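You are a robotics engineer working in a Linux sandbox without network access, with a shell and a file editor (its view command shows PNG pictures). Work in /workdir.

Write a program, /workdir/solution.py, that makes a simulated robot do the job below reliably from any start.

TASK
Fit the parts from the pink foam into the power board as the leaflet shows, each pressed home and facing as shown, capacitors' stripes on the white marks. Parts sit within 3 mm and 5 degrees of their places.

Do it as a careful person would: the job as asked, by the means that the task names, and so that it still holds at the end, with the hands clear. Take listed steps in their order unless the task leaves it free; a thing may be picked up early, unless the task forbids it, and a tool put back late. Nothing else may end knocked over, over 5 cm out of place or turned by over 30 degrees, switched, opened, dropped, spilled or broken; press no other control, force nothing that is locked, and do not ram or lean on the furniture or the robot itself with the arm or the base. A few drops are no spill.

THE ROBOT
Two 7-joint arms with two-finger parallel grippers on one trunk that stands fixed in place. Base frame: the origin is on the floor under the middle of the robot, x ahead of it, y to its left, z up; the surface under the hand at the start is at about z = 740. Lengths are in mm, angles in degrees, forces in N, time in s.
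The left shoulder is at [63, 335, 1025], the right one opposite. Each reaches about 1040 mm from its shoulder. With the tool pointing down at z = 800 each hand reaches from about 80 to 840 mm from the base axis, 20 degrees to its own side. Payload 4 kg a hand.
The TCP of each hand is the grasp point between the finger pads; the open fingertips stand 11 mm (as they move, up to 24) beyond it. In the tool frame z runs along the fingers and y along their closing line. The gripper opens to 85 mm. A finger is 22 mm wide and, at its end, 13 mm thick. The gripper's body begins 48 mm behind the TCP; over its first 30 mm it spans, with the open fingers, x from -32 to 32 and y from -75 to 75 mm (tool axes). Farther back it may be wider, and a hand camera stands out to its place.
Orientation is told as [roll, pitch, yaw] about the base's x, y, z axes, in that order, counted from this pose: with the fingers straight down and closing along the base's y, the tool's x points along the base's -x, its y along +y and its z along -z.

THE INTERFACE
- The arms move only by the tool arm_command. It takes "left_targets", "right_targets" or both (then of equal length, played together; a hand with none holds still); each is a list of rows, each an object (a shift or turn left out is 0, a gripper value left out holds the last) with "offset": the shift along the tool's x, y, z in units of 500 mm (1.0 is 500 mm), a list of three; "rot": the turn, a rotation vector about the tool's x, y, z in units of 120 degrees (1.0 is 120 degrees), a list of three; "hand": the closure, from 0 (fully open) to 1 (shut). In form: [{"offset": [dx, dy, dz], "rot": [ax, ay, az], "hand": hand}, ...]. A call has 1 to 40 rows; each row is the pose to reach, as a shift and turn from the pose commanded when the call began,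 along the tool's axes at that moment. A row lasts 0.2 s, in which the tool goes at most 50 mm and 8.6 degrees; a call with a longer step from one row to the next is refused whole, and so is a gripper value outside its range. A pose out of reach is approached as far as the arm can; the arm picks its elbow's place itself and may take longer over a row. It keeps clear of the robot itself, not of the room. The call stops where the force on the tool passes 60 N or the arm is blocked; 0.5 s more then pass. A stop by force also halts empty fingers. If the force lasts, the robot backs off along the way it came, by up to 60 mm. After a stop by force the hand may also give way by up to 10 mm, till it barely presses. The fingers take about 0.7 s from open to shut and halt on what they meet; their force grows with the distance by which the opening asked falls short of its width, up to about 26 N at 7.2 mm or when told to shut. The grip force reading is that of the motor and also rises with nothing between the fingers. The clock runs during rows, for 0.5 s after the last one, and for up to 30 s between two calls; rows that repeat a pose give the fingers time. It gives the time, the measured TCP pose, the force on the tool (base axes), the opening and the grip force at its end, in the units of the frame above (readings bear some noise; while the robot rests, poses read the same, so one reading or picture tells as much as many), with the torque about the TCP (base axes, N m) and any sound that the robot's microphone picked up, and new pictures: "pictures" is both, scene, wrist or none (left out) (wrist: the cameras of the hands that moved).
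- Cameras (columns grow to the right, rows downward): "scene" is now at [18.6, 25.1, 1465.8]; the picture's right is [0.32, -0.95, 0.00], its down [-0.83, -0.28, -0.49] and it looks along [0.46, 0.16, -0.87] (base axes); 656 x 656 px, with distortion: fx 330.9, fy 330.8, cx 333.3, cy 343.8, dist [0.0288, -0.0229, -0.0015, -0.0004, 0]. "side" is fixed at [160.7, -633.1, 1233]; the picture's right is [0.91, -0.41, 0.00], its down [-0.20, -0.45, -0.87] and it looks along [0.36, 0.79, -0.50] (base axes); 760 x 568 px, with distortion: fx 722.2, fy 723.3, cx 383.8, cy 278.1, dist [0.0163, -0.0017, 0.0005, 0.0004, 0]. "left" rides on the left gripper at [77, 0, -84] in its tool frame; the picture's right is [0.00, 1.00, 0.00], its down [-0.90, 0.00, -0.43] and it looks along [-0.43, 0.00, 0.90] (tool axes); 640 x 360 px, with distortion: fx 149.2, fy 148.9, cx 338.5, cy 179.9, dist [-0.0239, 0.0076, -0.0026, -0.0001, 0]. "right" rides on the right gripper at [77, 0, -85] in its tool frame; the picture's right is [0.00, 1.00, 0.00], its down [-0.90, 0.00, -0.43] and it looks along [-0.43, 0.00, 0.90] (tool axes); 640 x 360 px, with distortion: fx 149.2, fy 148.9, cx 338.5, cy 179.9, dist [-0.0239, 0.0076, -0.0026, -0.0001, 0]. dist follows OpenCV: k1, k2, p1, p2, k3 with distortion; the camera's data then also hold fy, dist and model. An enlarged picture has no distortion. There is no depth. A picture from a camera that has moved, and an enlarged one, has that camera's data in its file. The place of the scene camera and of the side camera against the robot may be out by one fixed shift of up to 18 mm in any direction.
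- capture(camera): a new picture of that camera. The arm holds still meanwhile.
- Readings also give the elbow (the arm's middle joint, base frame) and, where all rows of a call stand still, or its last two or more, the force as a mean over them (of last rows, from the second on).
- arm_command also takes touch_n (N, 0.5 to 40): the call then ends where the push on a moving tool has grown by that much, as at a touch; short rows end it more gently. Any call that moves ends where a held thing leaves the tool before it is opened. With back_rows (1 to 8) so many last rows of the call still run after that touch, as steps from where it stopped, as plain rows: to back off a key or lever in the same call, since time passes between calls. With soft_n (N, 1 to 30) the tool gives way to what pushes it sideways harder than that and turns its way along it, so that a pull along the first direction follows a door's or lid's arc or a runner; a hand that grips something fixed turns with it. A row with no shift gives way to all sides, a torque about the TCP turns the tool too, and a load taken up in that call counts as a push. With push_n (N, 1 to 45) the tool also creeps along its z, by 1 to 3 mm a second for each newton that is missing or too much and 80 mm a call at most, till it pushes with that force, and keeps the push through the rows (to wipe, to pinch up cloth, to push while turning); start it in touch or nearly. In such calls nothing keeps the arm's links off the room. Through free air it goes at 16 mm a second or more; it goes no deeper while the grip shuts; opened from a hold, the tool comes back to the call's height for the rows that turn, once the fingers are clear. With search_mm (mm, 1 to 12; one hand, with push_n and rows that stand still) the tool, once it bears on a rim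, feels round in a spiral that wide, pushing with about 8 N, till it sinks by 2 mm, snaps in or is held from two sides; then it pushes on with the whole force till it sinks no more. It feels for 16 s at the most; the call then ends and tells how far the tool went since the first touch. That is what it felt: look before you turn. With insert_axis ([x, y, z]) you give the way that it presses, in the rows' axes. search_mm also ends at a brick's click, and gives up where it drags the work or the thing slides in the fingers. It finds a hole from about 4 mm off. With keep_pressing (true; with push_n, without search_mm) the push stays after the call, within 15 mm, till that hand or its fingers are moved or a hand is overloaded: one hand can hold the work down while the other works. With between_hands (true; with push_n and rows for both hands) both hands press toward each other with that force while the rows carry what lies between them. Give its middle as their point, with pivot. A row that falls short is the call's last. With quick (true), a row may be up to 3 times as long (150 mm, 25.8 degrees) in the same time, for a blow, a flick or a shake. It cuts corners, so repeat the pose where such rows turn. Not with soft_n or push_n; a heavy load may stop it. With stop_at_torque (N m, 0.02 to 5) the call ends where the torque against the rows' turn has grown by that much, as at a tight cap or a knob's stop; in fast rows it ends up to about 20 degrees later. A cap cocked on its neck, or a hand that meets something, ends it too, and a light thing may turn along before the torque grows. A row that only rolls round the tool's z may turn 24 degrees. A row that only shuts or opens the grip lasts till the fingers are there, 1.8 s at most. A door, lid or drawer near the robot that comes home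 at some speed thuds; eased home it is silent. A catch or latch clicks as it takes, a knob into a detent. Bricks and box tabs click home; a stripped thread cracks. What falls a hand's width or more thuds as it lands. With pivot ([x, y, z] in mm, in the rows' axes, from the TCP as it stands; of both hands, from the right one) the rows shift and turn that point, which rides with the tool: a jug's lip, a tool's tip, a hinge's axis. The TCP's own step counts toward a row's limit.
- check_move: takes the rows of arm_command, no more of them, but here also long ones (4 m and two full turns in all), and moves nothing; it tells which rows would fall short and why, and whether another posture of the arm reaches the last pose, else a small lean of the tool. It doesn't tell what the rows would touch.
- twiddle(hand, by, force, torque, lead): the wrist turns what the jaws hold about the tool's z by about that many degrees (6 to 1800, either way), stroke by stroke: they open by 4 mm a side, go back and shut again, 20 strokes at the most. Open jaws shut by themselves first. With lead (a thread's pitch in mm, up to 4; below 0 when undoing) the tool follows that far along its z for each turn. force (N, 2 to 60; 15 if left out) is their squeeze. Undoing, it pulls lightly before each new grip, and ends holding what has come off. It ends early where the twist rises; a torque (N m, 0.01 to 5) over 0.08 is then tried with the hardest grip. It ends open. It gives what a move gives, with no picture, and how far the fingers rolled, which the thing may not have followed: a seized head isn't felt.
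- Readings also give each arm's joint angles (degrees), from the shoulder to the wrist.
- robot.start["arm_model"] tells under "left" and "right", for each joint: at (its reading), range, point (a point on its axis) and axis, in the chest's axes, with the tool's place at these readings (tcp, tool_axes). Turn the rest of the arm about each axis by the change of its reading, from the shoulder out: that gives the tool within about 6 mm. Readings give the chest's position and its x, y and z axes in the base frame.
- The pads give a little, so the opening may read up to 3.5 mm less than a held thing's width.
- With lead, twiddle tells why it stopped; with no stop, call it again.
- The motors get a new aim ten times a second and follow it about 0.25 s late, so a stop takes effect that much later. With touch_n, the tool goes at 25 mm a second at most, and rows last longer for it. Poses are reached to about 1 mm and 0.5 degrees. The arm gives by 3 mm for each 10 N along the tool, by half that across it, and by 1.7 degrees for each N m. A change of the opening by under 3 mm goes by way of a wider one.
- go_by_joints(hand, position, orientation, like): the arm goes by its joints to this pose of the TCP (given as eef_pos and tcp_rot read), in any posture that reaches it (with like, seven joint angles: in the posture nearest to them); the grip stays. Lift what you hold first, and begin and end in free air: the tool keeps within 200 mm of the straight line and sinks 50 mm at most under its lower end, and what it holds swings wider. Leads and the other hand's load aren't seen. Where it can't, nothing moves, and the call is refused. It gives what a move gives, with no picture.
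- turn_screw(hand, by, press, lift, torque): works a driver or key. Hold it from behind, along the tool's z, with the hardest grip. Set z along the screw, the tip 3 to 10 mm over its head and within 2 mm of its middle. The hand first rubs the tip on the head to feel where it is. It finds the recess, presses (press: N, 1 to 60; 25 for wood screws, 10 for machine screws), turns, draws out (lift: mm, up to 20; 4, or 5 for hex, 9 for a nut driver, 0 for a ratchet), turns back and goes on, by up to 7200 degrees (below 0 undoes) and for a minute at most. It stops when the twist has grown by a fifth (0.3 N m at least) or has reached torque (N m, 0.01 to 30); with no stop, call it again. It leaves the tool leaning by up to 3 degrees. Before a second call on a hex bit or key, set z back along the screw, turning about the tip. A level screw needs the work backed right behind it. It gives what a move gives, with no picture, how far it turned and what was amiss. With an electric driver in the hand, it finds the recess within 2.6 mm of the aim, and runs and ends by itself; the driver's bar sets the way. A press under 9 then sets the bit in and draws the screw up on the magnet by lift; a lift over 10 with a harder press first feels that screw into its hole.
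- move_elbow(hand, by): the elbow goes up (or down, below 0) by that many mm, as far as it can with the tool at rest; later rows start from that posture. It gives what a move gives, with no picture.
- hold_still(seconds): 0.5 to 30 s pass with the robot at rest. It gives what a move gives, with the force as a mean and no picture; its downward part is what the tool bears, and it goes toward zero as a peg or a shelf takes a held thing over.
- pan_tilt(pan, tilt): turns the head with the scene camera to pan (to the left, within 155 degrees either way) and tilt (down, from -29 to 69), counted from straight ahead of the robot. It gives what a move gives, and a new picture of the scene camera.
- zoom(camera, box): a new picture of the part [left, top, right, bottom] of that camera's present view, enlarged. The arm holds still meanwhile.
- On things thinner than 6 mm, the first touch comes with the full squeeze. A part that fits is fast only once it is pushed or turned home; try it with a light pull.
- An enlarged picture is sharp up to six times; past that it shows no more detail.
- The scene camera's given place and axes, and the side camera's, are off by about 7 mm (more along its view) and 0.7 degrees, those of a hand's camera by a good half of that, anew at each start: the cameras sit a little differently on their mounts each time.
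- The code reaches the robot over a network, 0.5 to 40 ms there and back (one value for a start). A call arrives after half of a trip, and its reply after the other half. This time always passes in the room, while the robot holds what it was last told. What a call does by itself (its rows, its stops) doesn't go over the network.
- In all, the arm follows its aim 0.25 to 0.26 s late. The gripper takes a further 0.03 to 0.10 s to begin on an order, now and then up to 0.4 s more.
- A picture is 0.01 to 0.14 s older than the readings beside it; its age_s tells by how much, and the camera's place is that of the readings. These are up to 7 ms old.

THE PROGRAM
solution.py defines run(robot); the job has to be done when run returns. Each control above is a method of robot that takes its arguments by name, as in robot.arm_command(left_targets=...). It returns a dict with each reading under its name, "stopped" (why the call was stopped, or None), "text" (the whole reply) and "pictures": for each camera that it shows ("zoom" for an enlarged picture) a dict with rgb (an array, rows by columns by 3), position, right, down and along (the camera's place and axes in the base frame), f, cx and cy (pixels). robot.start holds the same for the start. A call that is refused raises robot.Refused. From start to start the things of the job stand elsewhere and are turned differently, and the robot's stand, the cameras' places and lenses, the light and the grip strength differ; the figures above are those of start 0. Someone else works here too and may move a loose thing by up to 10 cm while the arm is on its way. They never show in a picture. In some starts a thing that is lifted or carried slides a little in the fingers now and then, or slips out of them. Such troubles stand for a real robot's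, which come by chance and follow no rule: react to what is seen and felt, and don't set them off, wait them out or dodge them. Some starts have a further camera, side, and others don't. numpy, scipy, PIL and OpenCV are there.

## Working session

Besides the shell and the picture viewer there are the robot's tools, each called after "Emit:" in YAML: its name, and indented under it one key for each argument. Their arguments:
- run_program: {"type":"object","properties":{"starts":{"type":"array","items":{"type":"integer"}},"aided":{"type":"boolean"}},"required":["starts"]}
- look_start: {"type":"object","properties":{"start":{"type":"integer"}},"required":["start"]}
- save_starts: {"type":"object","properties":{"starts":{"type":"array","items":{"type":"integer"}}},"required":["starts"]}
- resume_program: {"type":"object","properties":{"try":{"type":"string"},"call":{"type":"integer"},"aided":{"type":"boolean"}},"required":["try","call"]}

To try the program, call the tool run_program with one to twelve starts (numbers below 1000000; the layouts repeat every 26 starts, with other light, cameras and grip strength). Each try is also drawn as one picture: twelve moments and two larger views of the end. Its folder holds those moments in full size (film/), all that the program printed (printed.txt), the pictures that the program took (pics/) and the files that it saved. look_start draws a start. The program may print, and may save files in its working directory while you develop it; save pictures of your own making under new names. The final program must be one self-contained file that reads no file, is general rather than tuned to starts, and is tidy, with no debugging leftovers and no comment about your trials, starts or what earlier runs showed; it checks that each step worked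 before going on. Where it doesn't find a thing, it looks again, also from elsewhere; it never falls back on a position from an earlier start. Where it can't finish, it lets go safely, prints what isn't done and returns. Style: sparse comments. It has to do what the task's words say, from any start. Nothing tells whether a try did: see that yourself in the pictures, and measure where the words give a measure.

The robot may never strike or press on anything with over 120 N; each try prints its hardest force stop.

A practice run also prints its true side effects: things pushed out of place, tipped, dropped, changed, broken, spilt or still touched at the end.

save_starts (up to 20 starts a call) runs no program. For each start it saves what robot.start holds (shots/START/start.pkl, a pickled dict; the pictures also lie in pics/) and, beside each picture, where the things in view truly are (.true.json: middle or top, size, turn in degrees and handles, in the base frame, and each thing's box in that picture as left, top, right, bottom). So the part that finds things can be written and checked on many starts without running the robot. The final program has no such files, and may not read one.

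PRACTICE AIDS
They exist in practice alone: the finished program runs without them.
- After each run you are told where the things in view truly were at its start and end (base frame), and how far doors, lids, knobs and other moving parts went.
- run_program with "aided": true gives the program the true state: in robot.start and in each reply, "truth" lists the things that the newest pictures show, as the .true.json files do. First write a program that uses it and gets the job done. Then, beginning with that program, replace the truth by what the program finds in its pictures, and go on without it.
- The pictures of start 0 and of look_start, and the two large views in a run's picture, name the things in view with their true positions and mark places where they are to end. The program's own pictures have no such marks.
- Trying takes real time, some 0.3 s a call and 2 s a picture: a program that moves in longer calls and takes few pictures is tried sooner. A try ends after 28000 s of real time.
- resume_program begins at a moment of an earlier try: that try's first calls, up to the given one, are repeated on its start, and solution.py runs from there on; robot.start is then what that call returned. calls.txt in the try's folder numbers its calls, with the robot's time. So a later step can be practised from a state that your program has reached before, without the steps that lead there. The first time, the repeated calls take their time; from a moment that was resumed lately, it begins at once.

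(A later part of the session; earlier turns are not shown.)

```bash
cd /workdir; ls runs; for d in runs/00[5-9]*; do head -1 $d/printed.txt; tail -1 $d/printed.txt; done; cut -c1-900 runs/005*/printed.txt
```

```text
003_start1
004_start1
005_start1
005_start27
005_start53
/workdir/runs/005_start1 1797841194.5625083
1797841226.3912365
/workdir/runs/005_start27 1797841195.078724
1797841227.8247693
/workdir/runs/005_start53 1797841195.283581
1797841227.4252615
/workdir/runs/005_start1 1797841194.5625083
move left 3 rows 2.90s [0.7 0.7 0.1] [-0.1, 0.0, 0.0] None 1.2
clock: 1.2
left_eef_pos: [507.7, 209.7, 900.1]
left_tcp_rot: [-0.1, 0.0, 0.0]
left_ft_force: [0.1, -0.4, 1.0]
left_wrist_torque: [-0.03, 0.0, 0.0]
left_width: 85.1
left_finger_force: 0.1
left_joint angles: [-3.7, 32.8, -28.3, 95.0, 17.7, 56.7, 149.3]
left_elbow: [284.1, 346.6, 1380.6]
right_eef_pos: [503.5, -373.6, 1000.9]
right_tcp_rot: [0.0, 0.0, 0.1]
right_ft_force: [0.4, -1.3, -0.2]
right_wrist_torque: [0.03, -0.01, -0.03]
right_width: 84.9
right_finger_force: 0.1
right_joint angles: [39.3, 36.3, 76.7, 90.7, -35.7, 81.5, -139.6]
right_elbow: [265.7, -177.2, 1359.0]
left joints allow a turn about the tool's z of: [70.0, -360.0]
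chest position: [0.0, -0.1, 1024.8]
chest axes: [[1.0, 0.0, 0.0], [0.0, 1.0, 0.0], [0.0, 0.0, 1.0]]
head pan, tilt: [-3.2, 65.2]
['bare power board', 'mains connector', 'output connector', 'mains capacitor', 'mains capacitor', 'film capacitor', 'relay', 'rectifier', 'electrolytic capacitor', 'electrolytic capacitor', 'electrolytic capacitor', 'electrolytic capacitor', 'electrolytic capacitor', 'line choke', 'line choke', 'standby transformer']
move left 1 rows 0.80s [ 0.6 -0.3  0.1] [0.0, 0.0, 0.0] None 2.0
zoom 1.24s 1.68 times; it has an f, cx and cy of its own ['stopped', 'text', '1.68 times; it has an f, cx and cy of its own', 'truth', 'pictures'] {'position': array([431.2, 208.2, 985. ]), 'right': array([-9.e-04,  1.e+00, -5.e-04]), 'down': array([0.902 , 0.001 , 0.4317]), 'along': array([ 0.4317,  0.    , -0.902 ]), 'f': 250.8, 'cx': 317.3, 'cy': 254.7, 'age_s': 0.105} (358, 640, 3)
zoom 0.83s 5.91 times; it has an f, cx and cy of its own ['stopped', 'text', '5.91 times; it has an f, cx and cy of its own', 'truth', 'pictures'] {'position': array([431.2, 208.3, 984.9]), 'right': array([-9.e-04,  1.e+00, -5.e-04]), 'down': array([0.902 , 0.001 , 0.4317]), 'along': array([ 0.4317,  0.    , -0.902 ]), 'f': 882.4, 'cx': 322.9, 'cy': 535.3, 'age_s': 0.101} (358, 640, 3)
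zoom 0.83s 5.91 times; it has an f, cx and cy of its own ['stopped', 'text', '5.91 times; it has an f, cx and cy of its own', 'truth', 'pictures'] {'position': array([431.2, 208.3, 984.9]), 'right': array([-9.e-04,  1.e+00, -5.e-04]), 'down': array([0.902 , 0.001 , 0.4317]), 'along': array([ 0.4317,  0.    , -0.902 ]), 'f': 882.4, 'cx': 459.9, 'cy': 535.3, 'age_s': 0.088} (358, 640, 3)
move left 4 rows 2.55s [-1.6 -1.4  0.1] [-0.1, 25.1, 0.0] None 3.4
zoom 0.86s 2.20 times; it has an f, cx and cy of its own ['stopped', 'text', '2.20 times; it has an f, cx and cy of its own', 'truth', 'pictures'] {'position': array([ 444.6,  207.6, 1009.3]), 'right': array([-0.0017,  1.    , -0.0029]), 'down': array([1.    , 0.0017, 0.0084]), 'along': array([ 0.0084, -0.0029, -1.    ]), 'f': 328.0, 'cx': 316.5, 'cy': 177.5, 'age_s': 0.12} (358, 640, 3)
move left 1 rows 2.63s [ 0.3  0.5 -0.1] [0.5, 25.1, 0.3] None 4.6
zoom 0.94s 5.93 times; it has an f, cx and cy of its own ['stopped', 'text', '5.93 times; it has an f, cx and cy of its own', 'truth', 'pictures'] {'position': array([ 446.9,  208.8, 1009.1]), 'right': array([-0.0013,  1.    ,  0.0063]), 'down': array([1.    , 0.0013, 0.0081]), 'along': array([ 0.0081,  0.0063, -1.    ]), 'f': 885.0, 'cx': 322.9, 'cy': 117.9, 'age_s': 0.096} (358, 640, 3)
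move right 4 rows 3.07s [-0.4  1.3  0. ] [0.0, 0.0, 0.1] None 6.2
['bare power board', 'mains connector', 'output connector', 'mains capacitor', 'mains capacitor', 'film capacitor', 'relay', 'rectifier', 'electrolytic capacitor', 'electrolytic capacitor', 'electrolytic capacitor', 'electrolytic capacitor', 'electrolytic capacitor', 'line choke', 'line choke', 'standby transformer']
zoom 0.89s 5.94 times; it has an f, cx and cy of its own ['stopped', 'text', '5.94 times; it has an f, cx and cy of its own', 'truth', 'pictures'] {'position': array([ 387.6, -356.6,  934.8]), 'right': array([-0.0011,  1.    , -0.0014]), 'down': array([0.9019, 0.0016, 0.4318]), 'along': array([ 4.318e-01, -9.000e-04, -9.019e-01]), 'f': 886.4, 'cx': 322.9, 'cy': 297.6, 'age_s': 0.093} (358, 640, 3)
0.9373314380645752 ['stopped', 'text', 'taken', 'truth', 'pictures']
1.5564470291137695
1.4321870803833008
0.891477108001709 {'stopped': None, 'text': 'right hand would fall short: row 2 (row 2: joint 6 at its end (1 is at the shoulder); short by 695.0 mm and 0.0 degrees; no clear posture reaches the last pose from here)', 'right hand would fall short': 'row 2 (row 2: joint 6 at its end (1 is at the shoulder); short by 695.0 mm and 0.0 degrees; no clear posture reaches the last pose from here)', 'truth': [{'name': 'bare power board', 'centre': [507.0, 209.0, 755.0], 'size': [274.0, 204.0, 30.0], 'yaw': 87.0, 'tilt': 0, 'foot_top_z': [740.0, 770.0]}, {'name': 'mains connector', 'centre': [531.0, -140.0, 747.0], 'size': [14.0, 10.0, 19.0], 'yaw': -141.0, 'tilt': 90, 'foot_top_z': [740.0, 754.0]}, {'name': 'output connector', 'centre': [288.0, 83.0, 745.0], 'size': [22.0, 10.0, 19.0], 'yaw': 129.0, 'tilt': 90, 'foot_top_z': [740.0, 750.0]}, {'name': 'mains capacitor', 'centre': [553.0, -2.0, 745
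9.465351819992065 clock: 16.8
left_eef_pos: [480.2, 209.6, 899.9]
left_tcp_rot: [0.5, 25.1, 0.3]
left_ft_force: [0.3, 0.7, 0.5]
left_mean force: [-0.02, -0.05, -0.14]
left_wrist_torque: [0.01, 0.0, 0.01]
left_width: 0.2
left_finger_force: 11.8
left_joint angles: [-2.5, 46.9, -28.8, 74.5, 11.6, 86.8, 154.2]
left_elbow: [365.9, 349.2, 1314.5]
right_eef_pos: [463.9, -356.5, 850.3]
right_tcp_rot: [0.0, 0.0, 0.1]
right_ft_force: [-0.5, -0.7, 0.4]
right_mean force: [0.01, 0.0, 0.0]
right_wrist_torque: [-0.03, -0.02, 0.02]
right_width: 84.9
right_finger_force: 0.1
right_joint angles: [39.2, 43.3, 67.6, 112.4, -47.9, 58.7, -128.8]
right_elbow: [296.3, -152.3, 1323.3]
chest position: [0.0, -0.1, 1024.8]
chest axes: [[1.0, 0.0, 0.0], [0.0, 1.0, 0.0], [0.0, 0.0, 1.0]]
head pan, tilt: [-3.2, 65.2]
1797841226.3912365
/workdir/runs/005_start27 1797841195.078724
move left 5 rows 4.00s [ 1.  -2.6  1.5] [0.0, 0.0, 0.0] None 2.4
clock: 2.4
left_eef_pos: [508.0, 206.4, 901.5]
left_tcp_rot: [0.0, 0.0, 0.0]
left_ft_force: [0.3, 0.2, -0.1]
left_wrist_torque: [0.02, 0.02, 0.0]
left_width: 85.2
left_finger_force: 0.1
left_joint angles: [-1.3, 32.1, -25.3, 94.8, 15.9, 56.6, 150.6]
left_elbow: [281.1, 337.6, 1382.4]
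right_eef_pos: [474.9, -264.6, 1077.0]
right_tcp_rot: [0.0, -0.1, 0.0]
right_ft_force: [-0.2, 0.3, -0.5]
right_wrist_torque: [0.01, 0.03, -0.01]
right_width: 85.3
right_finger_force: 0.0
right_joint angles: [-35.1, 31.3, -74.7, 81.7, 30.1, 89.2, 142.4]
right_elbow: [230.9, -460.2, 1388.4]
left joints allow a turn about the tool's z of: [70.0, -360.0]
chest position: [0.0, -0.1, 1024.9]
chest axes: [[1.0, 0.0, 0.0], [0.0, 1.0, 0.0], [0.0, 0.0, 1.0]]
head pan, tilt: [-1.6, 66.7]
['bare power board', 'mains connector', 'output connector', 'mains capacitor', 'mains capacitor', 'film capacitor', 'relay', 'rectifier', 'electrolytic capacitor', 'electrolytic capacitor', 'electrolytic capacitor', 'electrolytic capacitor', 'electrolytic capacitor', 'line choke', 'line choke', 'standby transformer']
move left 1 rows 1.49s [-1.5  2.  -1.3] [0.0, 0.0, 0.1] None 3.9
zoom 1.27s 1.68 times; it has an f, cx and cy of its own ['stopped', 'text', '1.68 times; it has an f, cx and cy of its own', 'truth', 'pictures'] {'position': array([428.5, 211.1, 983.4]), 'right': array([0.0013, 1.    , 0.0012]), 'down': array([ 0.9027, -0.0017,  0.4304]), 'along': array([ 4.304e-01,  6.000e-04, -9.027e-01]), 'f': 250.8, 'cx': 317.3, 'cy': 254.7, 'age_s': 0.033} (358, 640, 3)
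zoom 0.83s 5.91 times; it has an f, cx and cy of its own ['stopped', 'text', '5.91 times; it has an f, cx and cy of its own', 'truth', 'pictures'] {'position': array([428.5, 211.1, 983.4]), 'right': array([0.0013, 1.    , 0.0012]), 'down': array([ 0.9027, -0.0017,  0.4304]), 'along': array([ 4.304e-01,  6.000e-04, -9.027e-01]), 'f': 882.4, 'cx': 322.9, 'cy': 535.3, 'age_s': 0.029} (358, 640, 3)
zoom 0.80s 5.91 times; it has an f, cx and cy of its own ['stopped', 'text', '5.91 times; it has an f, cx and cy of its own', 'truth', 'pictures'] {'position': array([428.5, 211.1, 983.4]), 'right': array([0.0013, 1.    , 0.0012]), 'down': array([ 0.9027, -0.0017,  0.4303]), 'along': array([ 4.303e-01,  6.000e-04, -9.027e-01]), 'f': 882.4, 'cx': 459.9, 'cy': 535.3, 'age_s': 0.039} (358, 640, 3)
move left 4 rows 2.55s [ 0.3 -0.2  0.8] [0.0, 24.7, 0.0] None 5.2
zoom 1.02s 2.20 times; it has an f, cx and cy of its own ['stopped', 'text', '2.20 times; it has an f, cx and cy of its own', 'truth', 'pictures'] {'position': array([ 445.7,  208.9, 1009.7]), 'right': array([0.0026, 1.    , 0.002 ]), 'down': array([ 0.9999, -0.0026,  0.0132]), 'along': array([ 0.0132,  0.002 , -0.9999]), 'f': 328.0, 'cx': 316.5, 'cy': 177.5, 'age_s': 0.037} (358, 640, 3)
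move left 1 rows 1.87s [ 0.2  0.6 -1.3] [0.1, 25.2, 0.1] None 6.0
zoom 0.85s 5.93 times; it has an f, cx and cy of its own ['stopped', 'text', '5.93 times; it has an f, cx and cy of its own', 'truth', 'pictures'] {'position': array([ 446.4,  209.4, 1008. ]), 'right': array([0.0018, 1.    , 0.0024]), 'down': array([ 1.    , -0.0018,  0.0053]), 'along': array([ 0.0053,  0.0024, -1.    ]), 'f': 885.0, 'cx': 322.9, 'cy': 117.9, 'age_s': 0.042} (358, 640, 3)
move right 6 rows 3.25s [ 0.3  0.4 -1.9] [0.1, 0.0, 0.0] None 7.9
['bare power board', 'mains connector', 'output connector', 'mains capacitor', 'mains capacitor', 'film capacitor', 'relay', 'rectifier', 'electrolytic capacitor', 'electrolytic capacitor', 'electrolytic capacitor', 'electrolytic capacitor', 'electrolytic capacitor', 'line choke', 'line choke', 'standby transformer']
zoom 1.16s 5.94 times; it has an f, cx and cy of its own ['stopped', 'text', '5.94 times; it has an f, cx and cy of its own', 'truth', 'pictures'] {'position': array([ 387.2, -357.7,  932.8]), 'right': array([0.0025, 1.    , 0.0019]), 'down': array([ 0.9029, -0.003 ,  0.4298]), 'along': array([ 4.298e-01,  7.000e-04, -9.029e-01]), 'f': 886.4, 'cx': 322.9, 'cy': 297.6, 'age_s': 0.022} (358, 640, 3)
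0.95981764793396 ['stopped', 'text', 'taken', 'truth', 'pictures']
1.4568977355957031
1.3571648597717285
0.8152890205383301 {'stopped': None, 'text': 'right hand would fall short: row 2 (row 2: joint 6, 7 at its end (1 is at the shoulder); short by 696.0 mm and 0.0 degrees; no clear posture reaches the last pose from here)', 'right hand would fall short': 'row 2 (row 2: joint 6, 7 at its end (1 is at the shoulder); short by 696.0 mm and 0.0 degrees; no clear posture reaches the last pose from here)', 'truth': [{'name': 'bare power board', 'centre': [507.0, 209.0, 755.0], 'size': [274.0, 204.0, 30.0], 'yaw': 87.0, 'tilt': 0, 'foot_top_z': [740.0, 770.0]}, {'name': 'mains connector', 'centre': [531.0, -140.0, 747.0], 'size': [14.0, 10.0, 19.0], 'yaw': -141.0, 'tilt': 90, 'foot_top_z': [740.0, 754.0]}, {'name': 'output connector', 'centre': [288.0, 83.0, 745.0], 'size': [22.0, 10.0, 19.0], 'yaw': 129.0, 'tilt': 90, 'foot_top_z': [740.0, 750.0]}, {'name': 'mains capacitor', 'centre': [553.0, -2
9.060038805007935 clock: 18.6
left_eef_pos: [479.8, 209.2, 898.8]
left_tcp_rot: [0.1, 25.2, 0.0]
left_ft_force: [0.5, 0.3, -0.4]
left_mean force: [-0.04, -0.01, 0.06]
left_wrist_torque: [-0.01, 0.02, -0.03]
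left_width: 0.0
left_finger_force: 25.7
left_joint angles: [-1.4, 46.5, -26.3, 74.7, 9.9, 86.4, 155.9]
left_elbow: [367.2, 340.0, 1318.0]
right_eef_pos: [464.6, -357.4, 848.5]
right_tcp_rot: [0.0, -0.1, 0.0]
right_ft_force: [0.0, 0.0, -0.4]
right_mean force: [0.0, 0.09, -0.02]
right_wrist_torque: [-0.03, 0.0, 0.0]
right_width: 85.3
right_finger_force: 0.0
right_joint angles: [-43.1, 45.0, -61.9, 109.4, 48.3, 56.7, 138.6]
right_elbow: [267.6, -535.2, 1326.6]
chest position: [0.0, -0.1, 1024.9]
chest axes: [[1.0, 0.0, 0.0], [0.0, 1.0, 0.0], [0.0, 0.0, 1.0]]
head pan, tilt: [-1.6, 66.7]
1797841227.8247693
/workdir/runs/005_start53 1797841195.283581
move left 5 rows 3.02s [-0.6 -2.1 -2.3] [-0.2, 0.1, 0.0] None 1.6
clock: 1.6
left_eef_pos: [506.4, 206.9, 897.7]
left_tcp_rot: [-0.2, 0.1, 0.0]
left_ft_force: [0.3, -0.7, -0.1]
left_wrist_torque: [0.03, 0.01, -0.01]
left_width: 85.3
left_finger_force: 0.0
left_joint angles: [3.3, 31.1, -17.8, 95.5, 10.8, 55.1, 155.1]
left_elbow: [274.2, 320.8, 1385.8]
right_eef_pos: [545.3, -308.2, 986.7]
right_tcp_rot: [0.0, 0.0, 0.0]
right_ft_force: [0.7, 0.1, 0.2]
right_wrist_torque: [0.0, 0.0, 0.01]
right_width: 85.4
right_finger_force: 0.1
right_joint angles: [-32.6, 42.6, -67.2, 81.2, 39.1, 81.6, 145.5]
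right_elbow: [289.1, -487.6, 1338.0]
left joints allow a turn about the tool's z of: [70.0, -360.0]
chest position: [0.0, 0.0, 1024.7]
chest axes: [[1.0, 0.0, 0.0], [0.0, 1.0, 0.0], [0.0, 0.0, 1.0]]
head pan, tilt: [-1.7, 63.7]
['bare power board', 'mains connector', 'output connector', 'mains capacitor', 'mains capacitor', 'film capacitor', 'relay', 'rectifier', 'electrolytic capacitor', 'electrolytic capacitor', 'electrolytic capacitor', 'electrolytic capacitor', 'electrolytic capacitor', 'line choke', 'line choke', 'standby transformer']
move left 1 rows 0.93s [-0.2  1.   1.2] [0.0, 0.0, 0.0] None 2.4
zoom 1.26s 1.68 times; it has an f, cx and cy of its own ['stopped', 'text', '1.68 times; it has an f, cx and cy of its own', 'truth', 'pictures'] {'position': array([429.5, 209.9, 986. ]), 'right': array([ 1.4e-03,  1.0e+00, -9.0e-04]), 'down': array([ 9.019e-01, -9.000e-04,  4.319e-01]), 'along': array([ 0.4319, -0.0014, -0.9019]), 'f': 250.8, 'cx': 317.3, 'cy': 254.7, 'age_s': 0.024} (358, 640, 3)
zoom 0.89s 5.91 times; it has an f, cx and cy of its own ['stopped', 'text', '5.91 times; it has an f, cx and cy of its own', 'truth', 'pictures'] {'position': array([429.5, 209.8, 986. ]), 'right': array([ 1.5e-03,  1.0e+00, -8.0e-04]), 'down': array([ 0.9019, -0.001 ,  0.4319]), 'along': array([ 0.4319, -0.0014, -0.9019]), 'f': 882.4, 'cx': 322.9, 'cy': 535.3, 'age_s': 0.041} (358, 640, 3)
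zoom 0.77s 5.91 times; it has an f, cx and cy of its own ['stopped', 'text', '5.91 times; it has an f, cx and cy of its own', 'truth', 'pictures'] {'position': array([429.5, 209.8, 986. ]), 'right': array([ 1.5e-03,  1.0e+00, -8.0e-04]), 'down': array([ 0.9019, -0.001 ,  0.4319]), 'along': array([ 0.4319, -0.0014, -0.9019]), 'f': 882.4, 'cx': 459.9, 'cy': 535.3, 'age_s': 0.048} (358, 640, 3)
move left 4 rows 2.66s [1.2 1.5 1. ] [0.3, 24.8, 0.1] None 4.0
zoom 0.88s 2.20 times; it has an f, cx and cy of its own ['stopped', 'text', '2.20 times; it has an f, cx and cy of its own', 'truth', 'pictures'] {'position': array([ 446.8,  209.8, 1010.3]), 'right': array([0.0017, 1.    , 0.0043]), 'down': array([ 0.9999, -0.0018,  0.0129]), 'along': array([ 0.0129,  0.0043, -0.9999]), 'f': 328.0, 'cx': 316.5, 'cy': 177.5, 'age_s': 0.026} (358, 640, 3)
move left 1 rows 2.55s [ 0.5  0.3 -0.1] [-0.1, 25.1, -0.1] None 5.3
zoom 0.94s 5.93 times; it has an f, cx and cy of its own ['stopped', 'text', '5.93 times; it has an f, cx and cy of its own', 'truth', 'pictures'] {'position': array([ 446.5,  209.5, 1009.1]), 'right': array([ 0.0023,  1.    , -0.0024]), 'down': array([ 1.    , -0.0023,  0.0084]), 'along': array([ 0.0084, -0.0024, -1.    ]), 'f': 885.0, 'cx': 322.9, 'cy': 117.9, 'age_s': 0.028} (358, 640, 3)
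move right 4 rows 2.83s [-2.2  1.7 -0.5] [0.0, 0.0, -0.1] None 6.7
['bare power board', 'mains connector', 'output connector', 'mains capacitor', 'mains capacitor', 'film capacitor', 'relay', 'rectifier', 'electrolytic capacitor', 'electrolytic capacitor', 'electrolytic capacitor', 'electrolytic capacitor', 'electrolytic capacitor', 'line choke', 'line choke', 'standby transformer']
zoom 0.90s 5.94 times; it has an f, cx and cy of its own ['stopped', 'text', '5.94 times; it has an f, cx and cy of its own', 'truth', 'pictures'] {'position': array([ 384.8, -357. ,  934.2]), 'right': array([2.6e-03, 1.0e+00, 4.0e-04]), 'down': array([ 0.902 , -0.0025,  0.4318]), 'along': array([ 4.318e-01, -8.000e-04, -9.020e-01]), 'f': 886.4, 'cx': 322.9, 'cy': 297.6, 'age_s': 0.035} (358, 640, 3)
1.153059482574463 ['stopped', 'text', 'taken', 'truth', 'pictures']
1.576314926147461
1.4341158866882324
0.7523272037506104 {'stopped': None, 'text': 'right hand would fall short: row 2 (row 2: joint 6, 7 at its end (1 is at the shoulder); short by 696.0 mm and 0.0 degrees; no clear posture reaches the last pose from here)', 'right hand would fall short': 'row 2 (row 2: joint 6, 7 at its end (1 is at the shoulder); short by 696.0 mm and 0.0 degrees; no clear posture reaches the last pose from here)', 'truth': [{'name': 'bare power board', 'centre': [507.0, 209.0, 755.0], 'size': [274.0, 204.0, 30.0], 'yaw': 87.0, 'tilt': 0, 'foot_top_z': [740.0, 770.0]}, {'name': 'mains connector', 'centre': [531.0, -140.0, 747.0], 'size': [14.0, 10.0, 19.0], 'yaw': -141.0, 'tilt': 90, 'foot_top_z': [740.0, 754.0]}, {'name': 'output connector', 'centre': [288.0, 83.0, 745.0], 'size': [22.0, 10.0, 19.0], 'yaw': 129.0, 'tilt': 90, 'foot_top_z': [740.0, 750.0]}, {'name': 'mains capacitor', 'centre': [553.0, -2
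9.575074672698975 clock: 17.5
left_eef_pos: [480.5, 209.1, 899.9]
left_tcp_rot: [-0.1, 25.1, -0.1]
left_ft_force: [0.2, 0.2, -1.0]
left_mean force: [-0.02, -0.02, -0.06]
left_wrist_torque: [-0.01, 0.0, 0.02]
left_width: 0.2
left_finger_force: 16.1
left_joint angles: [2.6, 44.9, -18.1, 74.8, 4.9, 85.9, 160.3]
left_elbow: [356.2, 323.1, 1323.7]
right_eef_pos: [461.9, -356.3, 849.7]
right_tcp_rot: [0.0, 0.0, 0.0]
right_ft_force: [0.2, 0.2, 0.2]
right_mean force: [0.0, 0.05, 0.08]
right_wrist_torque: [0.01, -0.02, 0.0]
right_width: 85.4
right_finger_force: 0.1
right_joint angles: [-43.3, 44.9, -62.4, 109.7, 48.3, 56.9, 138.1]
right_elbow: [267.9, -533.2, 1327.2]
chest position: [0.0, 0.0, 1024.7]
chest axes: [[1.0, 0.0, 0.0], [0.0, 1.0, 0.0], [0.0, 0.0, 1.0]]
head pan, tilt: [-1.7, 63.7]
1797841227.4252615
```

```bash
cd /workdir; ls runs/005_start1/pics/*.png; cat > mont.py <<'E'
import sys,cv2,numpy as np
out,cols=sys.argv[1],int(sys.argv[2]); fs=sys.argv[3:]
ims=[cv2.imread(f) for f in fs]
h=max(i.shape[0] for i in ims); w=max(i.shape[1] for i in ims)
rows=-(-len(ims)//cols)
M=np.zeros((rows*h,cols*w,3),np.uint8)
for k,i in enumerate(ims):
    M[k//cols*h:k//cols*h+i.shape[0],k%cols*w:k%cols*w+i.shape[1]]=i
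cv2.imwrite(out,M)
E
cd runs/005_start1/pics; python3 ../../../mont.py ../../../pics/a.png 2 $(ls *.png | grep -v 000_ | head -10)
```

```text
runs/005_start1/pics/000_left.png
runs/005_start1/pics/000_right.png
runs/005_start1/pics/000_scene.png
runs/005_start1/pics/000_side.png
runs/005_start1/pics/001_left.png
runs/005_start1/pics/003_zoom.png
runs/005_start1/pics/004_zoom.png
runs/005_start1/pics/005_zoom.png
runs/005_start1/pics/006_left.png
runs/005_start1/pics/007_zoom.png
runs/005_start1/pics/008_left.png
runs/005_start1/pics/009_zoom.png
runs/005_start1/pics/010_right.png
runs/005_start1/pics/012_zoom.png
runs/005_start1/pics/013_right.png
runs/005_start1/pics/014_scene.png
runs/005_start1/pics/015_zoom.png
```

View /workdir/pics/a.png

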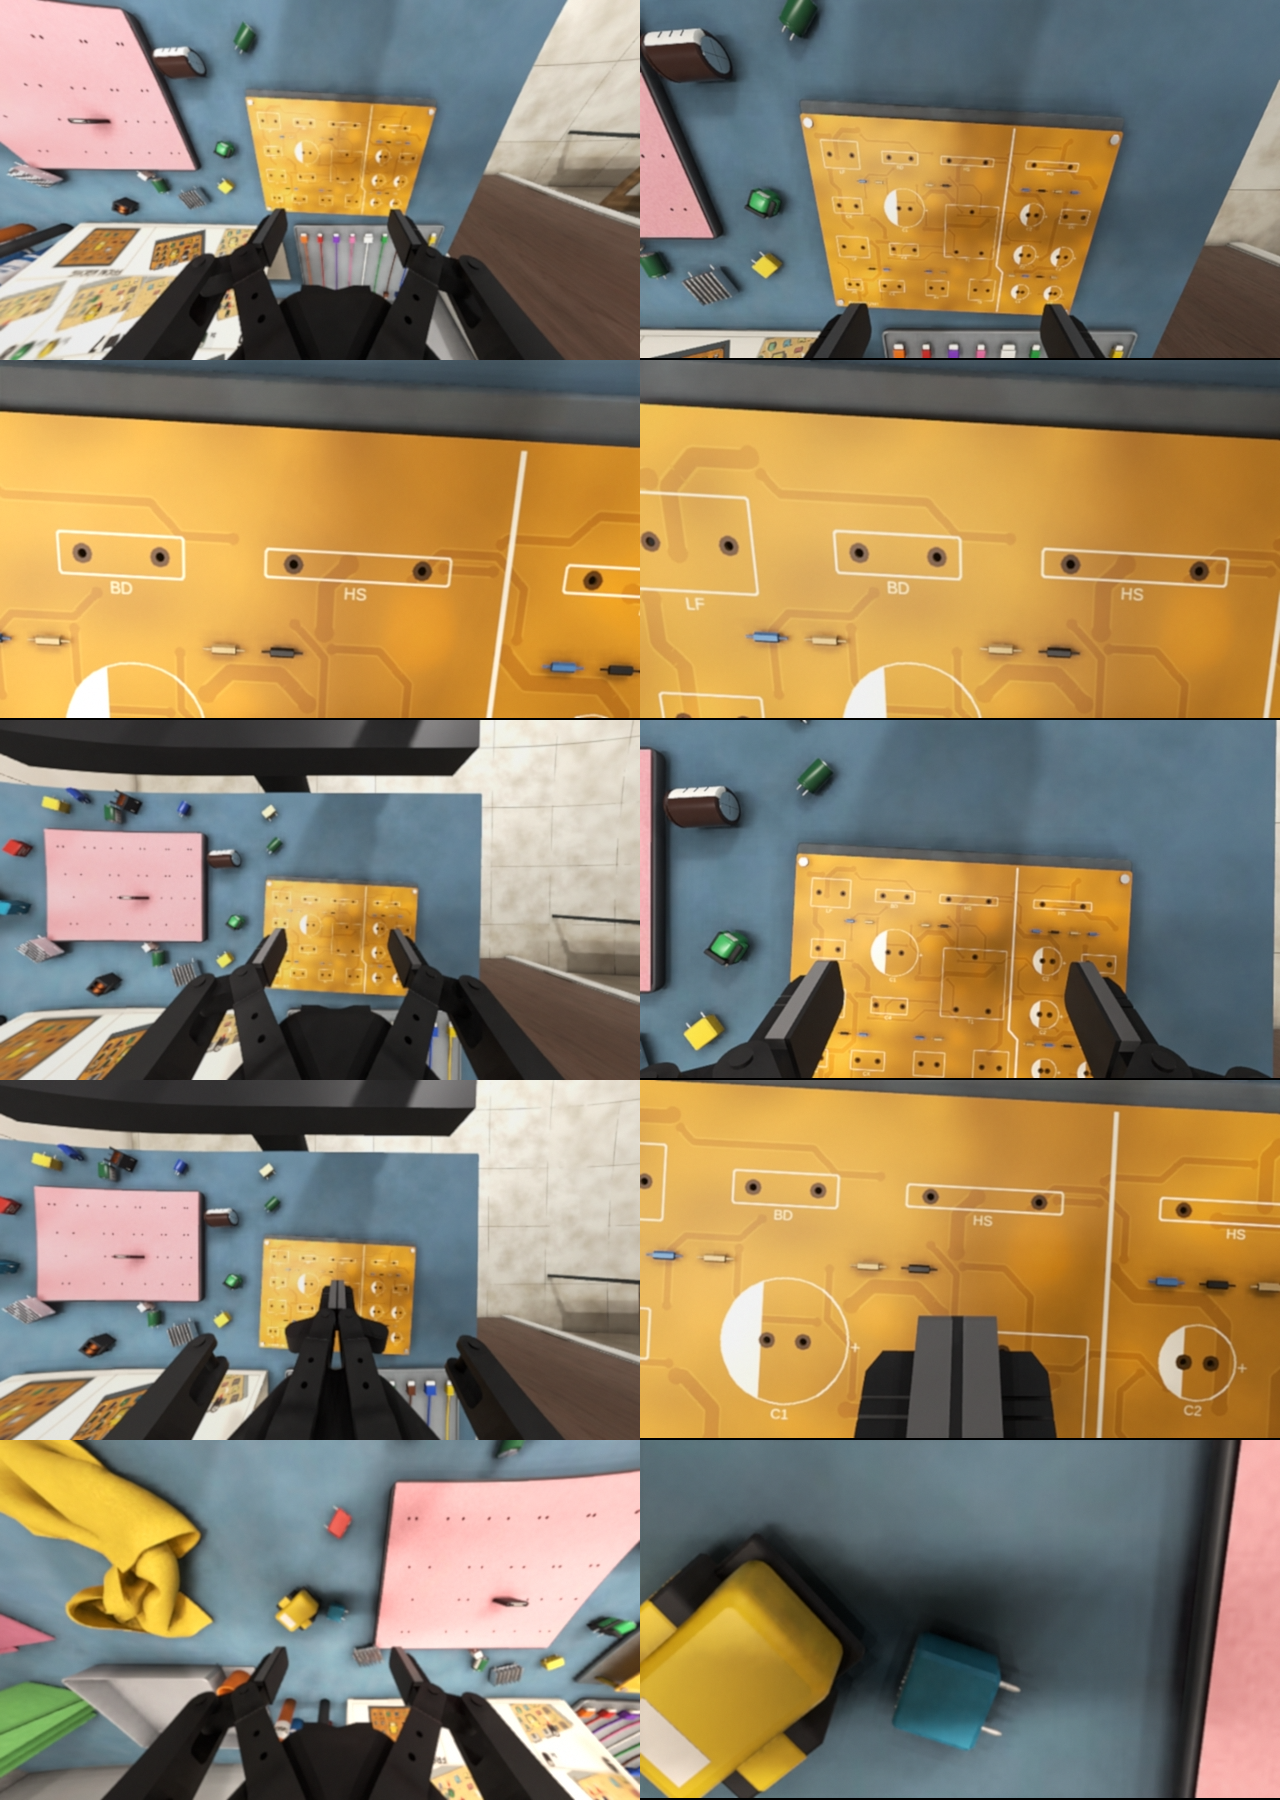

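```bash
mkdir -p /workdir/dev; cd /workdir; cat > dev/base.py <<'E'
import time, os, pickle, json
import numpy as np
from scipy.spatial.transform import Rotation as Rot
R0=np.diag([-1.,1,-1])
def rpy(r): return Rot.from_euler('xyz',r,degrees=True).as_matrix()@R0
def Rz(a): return Rot.from_euler('z',a,degrees=True).as_matrix()
def Ry(a): return Rot.from_euler('y',a,degrees=True).as_matrix()
def Rx(a): return Rot.from_euler('x',a,degrees=True).as_matrix()
LOG=open('log.txt','a') if os.path.basename(os.path.dirname(os.getcwd()))=='runs' else None
def log(*a):
    print(*a,file=LOG,flush=True)
CAM_P=np.array([77,0,-84.5]); CAM_R=np.array([[0,1,0],[-.902,0,-.4317],[-.4317,0,.902]])
class B:
    def __init__(s,robot):
        s.r=robot; s.last=robot.start; s.n=0; s.recs=[]
        s.cmd={h:s.pose(h) for h in('left','right')}
        s.cams={c:p for c,p in robot.start.get('pictures',{}).items()}
    def call(s,name,**kw):
        r=getattr(s.r,name)(**kw); s.n+=1
        if 'left_eef_pos' in r: s.last=r
        rec={k:v for k,v in r.items() if k not in('pictures',)}
        rec['pics']={c:{k:v for k,v in p.items() if k!='rgb'} for c,p in r['pictures'].items()}
        rec['n']=s.n; rec['name']=name; rec['kw']=kw; rec['pose']={h:s.pose(h) for h in('left','right')}; rec['tag']=getattr(s,'tag',None)
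        with open('recs.pkl','ab') as f: pickle.dump(rec,f)
        return r
    def pose(s,h): return np.array(s.last[h+'_eef_pos']),rpy(s.last[h+'_tcp_rot'])
    def move(s,h,p,R=None,hand=None,hold=0,step=45,**kw):
        p0,Ra=s.cmd[h]; R=Ra if R is None else R; p=np.array(p,float)
        d=Ra.T@(p-p0); w=Rot.from_matrix(Ra.T@R).as_rotvec(degrees=True)
        n=max(1,int(np.ceil(max(np.linalg.norm(d)/step,np.linalg.norm(w)/8))))
        rows=[{'offset':list(d*min(k,n)/n/500),'rot':list(w*min(k,n)/n/120)} for k in range(1,n+1+hold)]
        if hand is not None:
            for r in rows: r['hand']=hand
        r=s.call('arm_command',**{h+'_targets':rows},**kw)
        s.cmd[h]=(p,R)
        if r['stopped'] or np.linalg.norm(s.pose(h)[0]-p)>6 or 'push_n' in kw: s.cmd[h]=s.pose(h)
        er=Rot.from_matrix(s.pose(h)[1]@R.T).as_rotvec(degrees=True)
        log(s.n,'move',h,n,np.round(p,1),'err',np.round(s.pose(h)[0]-p,1),np.round(er,1),'F',r[h+'_ft_force'],'T',r[h+'_wrist_torque'],'w',r[h+'_width'],r[h+'_finger_force'],r['stopped'],r['clock'],s.extra(r))
        return r
    def extra(s,r):
        return [l for l in r['text'].split('\n') if not l.startswith(('left_','right_','chest','head','clock','left joints','right joints'))]
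    def cam(s,h):
        p,R=s.pose(h); return p+R@CAM_P, CAM_R@R.T
    def zoom_at(s,h,P,z=5.9):
        if h in('left','right'): c,M=s.cam(h)
        else: k=s.cams[h]; c=k['position']; M=np.array([k['right'],k['down'],k['along']])
        k=s.cams[h]; H,W=k['rgb'].shape[:2]
        q=M@(np.array(P,float)-c); x,y=q[:2]/q[2]; r2=x*x+y*y; d=k['dist']; g=1+d[0]*r2+d[1]*r2*r2
        u=k['cx']+k['f']*x*g; v=k['cy']+k['f']*y*g
        w,hh=W/z/2,H/z/2
        u=np.clip(u,w,W-w); v=np.clip(v,hh,H-hh)
        return s.call('zoom',camera=h,box=[int(u-w),int(v-hh),int(u+w),int(v+hh)])['pictures']['zoom']
    def view(s,h,P,dist,yaw,pitch=0,up=0,hold=1):
        R=Rz(yaw)@Ry(pitch)@R0
        ax=R@(CAM_R.T@np.array([0,-np.sin(np.radians(up)),np.cos(np.radians(up))]))
        c=np.array(P,float)-ax*dist
        return s.move(h,c-R@CAM_P,R,hold=hold)
E
cat > solution.py <<'E'
import sys; sys.path.insert(0,'/workdir/dev')
from base import *
def run(robot):
    b=B(robot)
    Bc=np.array([507,209,768.])
    b.move('left',[480,209,950],rpy([0,0,0]))
    b.tag='board'
    for yaw,pitch,dist,dx,dy in [(0,10,200,0,0),(0,0,200,-20,60),(45,10,200,0,-60),(90,20,220,0,0),(135,0,200,0,0),(180,10,200,0,0),(90,-10,250,0,0),(0,25,200,0,0)]:
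        b.view('left',Bc+[dx,dy,0],dist,yaw,pitch,up=10,hold=2)
        b.zoom_at('left',Bc,1.9)
    for dx in(-60,0,60):
        for dy in(-65,65):
            b.view('left',Bc+[dx,dy,0],200,0,15,up=12,hold=2)
            b.zoom_at('left',Bc+[dx,dy,0],5)
    b.move('left',[400,400,1000],rpy([0,0,0]))
    b.tag='leaflet'
    for y in (-220,-120,-20,80):
        b.move('right',[520,y,960],rpy([0,-30,0]))
        b.call('capture',camera='right')
E
```

```text
(no output)
```

Emit:
run_program:
  starts: [1]

```text
start 1: the program ran to its end; ended at 37 s after 38 calls; force stops 0; side effects: none; picture: runs/006_start1/film.png
truly, at the start (base frame, mm): bare power board middle [507.0, 209.0, 755.0], turned 87.0 degrees; mains connector middle [531.0, -140.0, 747.0], turned -141.0 degrees; output connector middle [288.0, 83.0, 745.0], turned 129.0 degrees; mains capacitor middle [553.0, -2.0, 745.0], turned 128.0 degrees; mains capacitor middle [278.0, -294.0, 745.0], turned 75.0 degrees; film capacitor middle [358.0, -359.0, 744.0], turned 148.0 degrees; relay middle [464.0, -358.0, 747.0], turned 160.0 degrees; rectifier middle [443.0, -145.0, 760.0], turned -90.0 degrees; electrolytic capacitor middle [264.0, -256.0, 747.0], turned 136.0 degrees; electrolytic capacitor middle [281.0, -77.0, 746.0], turned 62.0 degrees; electrolytic capacitor middle [557.0, -122.0, 748.0], turned 92.0 degrees; electrolytic capacitor middle [290.0, -202.0, 748.0], turned -89.0 degrees; electrolytic capacitor middle [347.0, 90.0, 748.0], turned 46.0 degrees; line choke middle [600.0, -218.0, 749.0], turned -38.0 degrees; line choke middle [272.0, -174.0, 749.0], turned 154.0 degrees; standby transformer middle [487.0, 23.0, 751.0], turned 56.0 degrees
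truly, at the end (base frame, mm): bare power board middle [507.0, 209.0, 755.0], turned 87.0 degrees; mains connector middle [531.0, -140.0, 747.0], turned -141.0 degrees; output connector middle [288.0, 83.0, 745.0], turned 129.0 degrees; mains capacitor middle [553.0, -2.0, 745.0], turned 128.0 degrees; mains capacitor middle [278.0, -294.0, 745.0], turned 75.0 degrees; film capacitor middle [358.0, -359.0, 744.0], turned 148.0 degrees; relay middle [464.0, -358.0, 747.0], turned 160.0 degrees; rectifier middle [443.0, -145.0, 760.0], turned -90.0 degrees; electrolytic capacitor middle [264.0, -256.0, 747.0], turned 136.0 degrees; electrolytic capacitor middle [281.0, -77.0, 746.0], turned 62.0 degrees; electrolytic capacitor middle [557.0, -122.0, 748.0], turned 92.0 degrees; electrolytic capacitor middle [290.0, -202.0, 748.0], turned -89.0 degrees; electrolytic capacitor middle [347.0, 90.0, 748.0], turned 46.0 degrees; line choke middle [600.0, -218.0, 749.0], turned -38.0 degrees; line choke middle [272.0, -174.0, 749.0], turned 154.0 degrees; standby transformer middle [487.0, 23.0, 751.0], turned 56.0 degrees
```

```bash
cd /workdir/runs/006_start1; cat log.txt | cut -c1-220; cd pics; python3 ../../../mont.py ../../../pics/a.png 2 $(ls *.png | grep -v 000_ | sed -n '1p;4p;9p;10p;11p;12p;13p;14p;16p;17p')
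```

```text
1 move left 3 [480. 209. 950.] err [0.6 0.3 0.2] [-0.1 -0.1 -0. ] F [0.1, -0.3, 0.9] T [-0.04, 0.0, 0.0] w 85.1 0.1 None 1.2 []
2 move left 3 [548.7 209.  870.5] err [-0.8 -0.4 -2.4] [0. 0. 0.] F [-0.3, 0.6, -0.5] T [-0.01, -0.01, -0.03] w 85.1 0.1 None 2.8 []
4 move left 2 [510.3 269.  876.2] err [-1.2 -0.6 -1.8] [ 0.  -0.1  0. ] F [0.1, -0.3, -0.4] T [0.03, 0.03, 0.03] w 85.1 0.0 None 4.1 []
6 move left 6 [536.5 178.5 870.5] err [-0.4 -1.7 -0.6] [0.1 0.2 0.2] F [0.0, 1.0, -0.1] T [0.01, 0.03, -0.01] w 85.1 0.0 None 6.3 []
8 move left 6 [507.  269.4 881.6] err [-0.5  0.7  0.5] [-0.2  0.1 -0. ] F [-0.4, 0.0, -0.6] T [-0.01, -0.02, -0.06] w 85.1 0.0 None 8.4 []
10 move left 7 [490.5 225.5 876.2] err [-0.8 -0.2  0.1] [ 0.   0.1 -0.1] F [-0.8, -0.2, 0.0] T [0.0, 0.0, -0.03] w 85.1 0.2 None 10.8 []
12 move left 6 [465.3 209.  870.5] err [-0.1  0.7 -0.3] [-0.1 -0.1 -0. ] F [-0.3, 0.4, 0.0] T [-0.02, -0.01, 0.04] w 85.1 0.1 None 12.9 []
14 move left 12 [507.  191.6 923.7] err [ 0.1  0.9 -0.7] [0.1 0.1 0. ] F [-0.5, 0.4, -0.6] T [0.0, 0.03, -0.02] w 85.1 0.1 None 16.3 []
16 move left 12 [573.8 209.  856.2] err [ 0.6 -0.1 -1.8] [-0.1 -0.1  0.1] F [-0.4, 1.1, 0.4] T [0.0, -0.05, 0.02] w 85.1 0.0 None 19.6 []
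18 move left 3 [504.5 144.  866.4] err [-1.5  1.3  0.7] [-0.   0.2  0.2] F [0.4, 0.2, 0.0] T [0.0, 0.03, -0.03] w 85.1 0.1 None 21.2 []
20 move left 3 [504.5 274.  866.4] err [-0.9 -0.3  0.2] [-0.   0.2  0.2] F [-0.7, -0.2, -0.1] T [0.01, 0.0, -0.01] w 85.1 0.0 None 22.7 []
22 move left 4 [564.5 144.  866.4] err [ 2.4 -2.  -1.3] [-0.1  0.1 -0.1] F [-0.2, -0.6, 0.5] T [0.03, -0.02, 0.04] w 85.1 0.1 None 24.5 []
24 move left 3 [564.5 274.  866.4] err [ 2.1  0.8 -1.2] [-0.1  0.1 -0.1] F [1.2, 0.4, -0.9] T [-0.01, -0.02, -0.01] w 85.1 0.0 None 26.0 []
26 move left 4 [624.5 144.  866.4] err [ 0.5  0.9 -1.4] [-0.1  0.1 -0.1] F [-0.3, 0.4, 0.0] T [0.01, 0.01, -0.02] w 85.1 0.0 None 27.8 []
28 move left 3 [624.5 274.  866.4] err [ 0.1  0.6 -0.1] [-0.1  0.1 -0.1] F [-0.1, -0.1, -0.5] T [0.01, 0.02, 0.01] w 85.1 0.0 None 29.3 []
30 move left 7 [ 400.  400. 1000.] err [ 0.3 -1.1 -0.7] [ 0.   0.  -0.1] F [1.0, 0.2, -0.6] T [-0.02, 0.04, 0.02] w 85.1 0.1 None 31.7 []
31 move right 4 [ 520. -220.  960.] err [-4.   1.   0.8] [-0.1  0.1 -0. ] F [-0.6, -0.4, -1.5] T [-0.01, 0.0, 0.03] w 84.9 0.0 None 33.1 []
33 move right 3 [ 520. -120.  960.] err [ 0.1  0.4 -0.4] [-0.3 -0.  -0.1] F [0.3, 0.4, -0.9] T [0.04, 0.02, 0.02] w 84.9 0.1 None 34.2 []
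35 move right 3 [520. -20. 960.] err [-0.3 -0.7 -0.8] [-0.3 -0.  -0.1] F [-0.5, 0.1, -0.6] T [-0.04, -0.03, 0.02] w 84.9 0.1 None 35.4 []
37 move right 3 [520.  80. 960.] err [  1.6 -14.5  -1.1] [ 0.1 -0.1  0.3] F [-0.1, 0.1, -0.1] T [0.0, 0.02, 0.04] w 84.9 0.0 None 37.2 ['right hand out of reach, approached as far as the arm can: row 3 (row 3: joint 7 at
```

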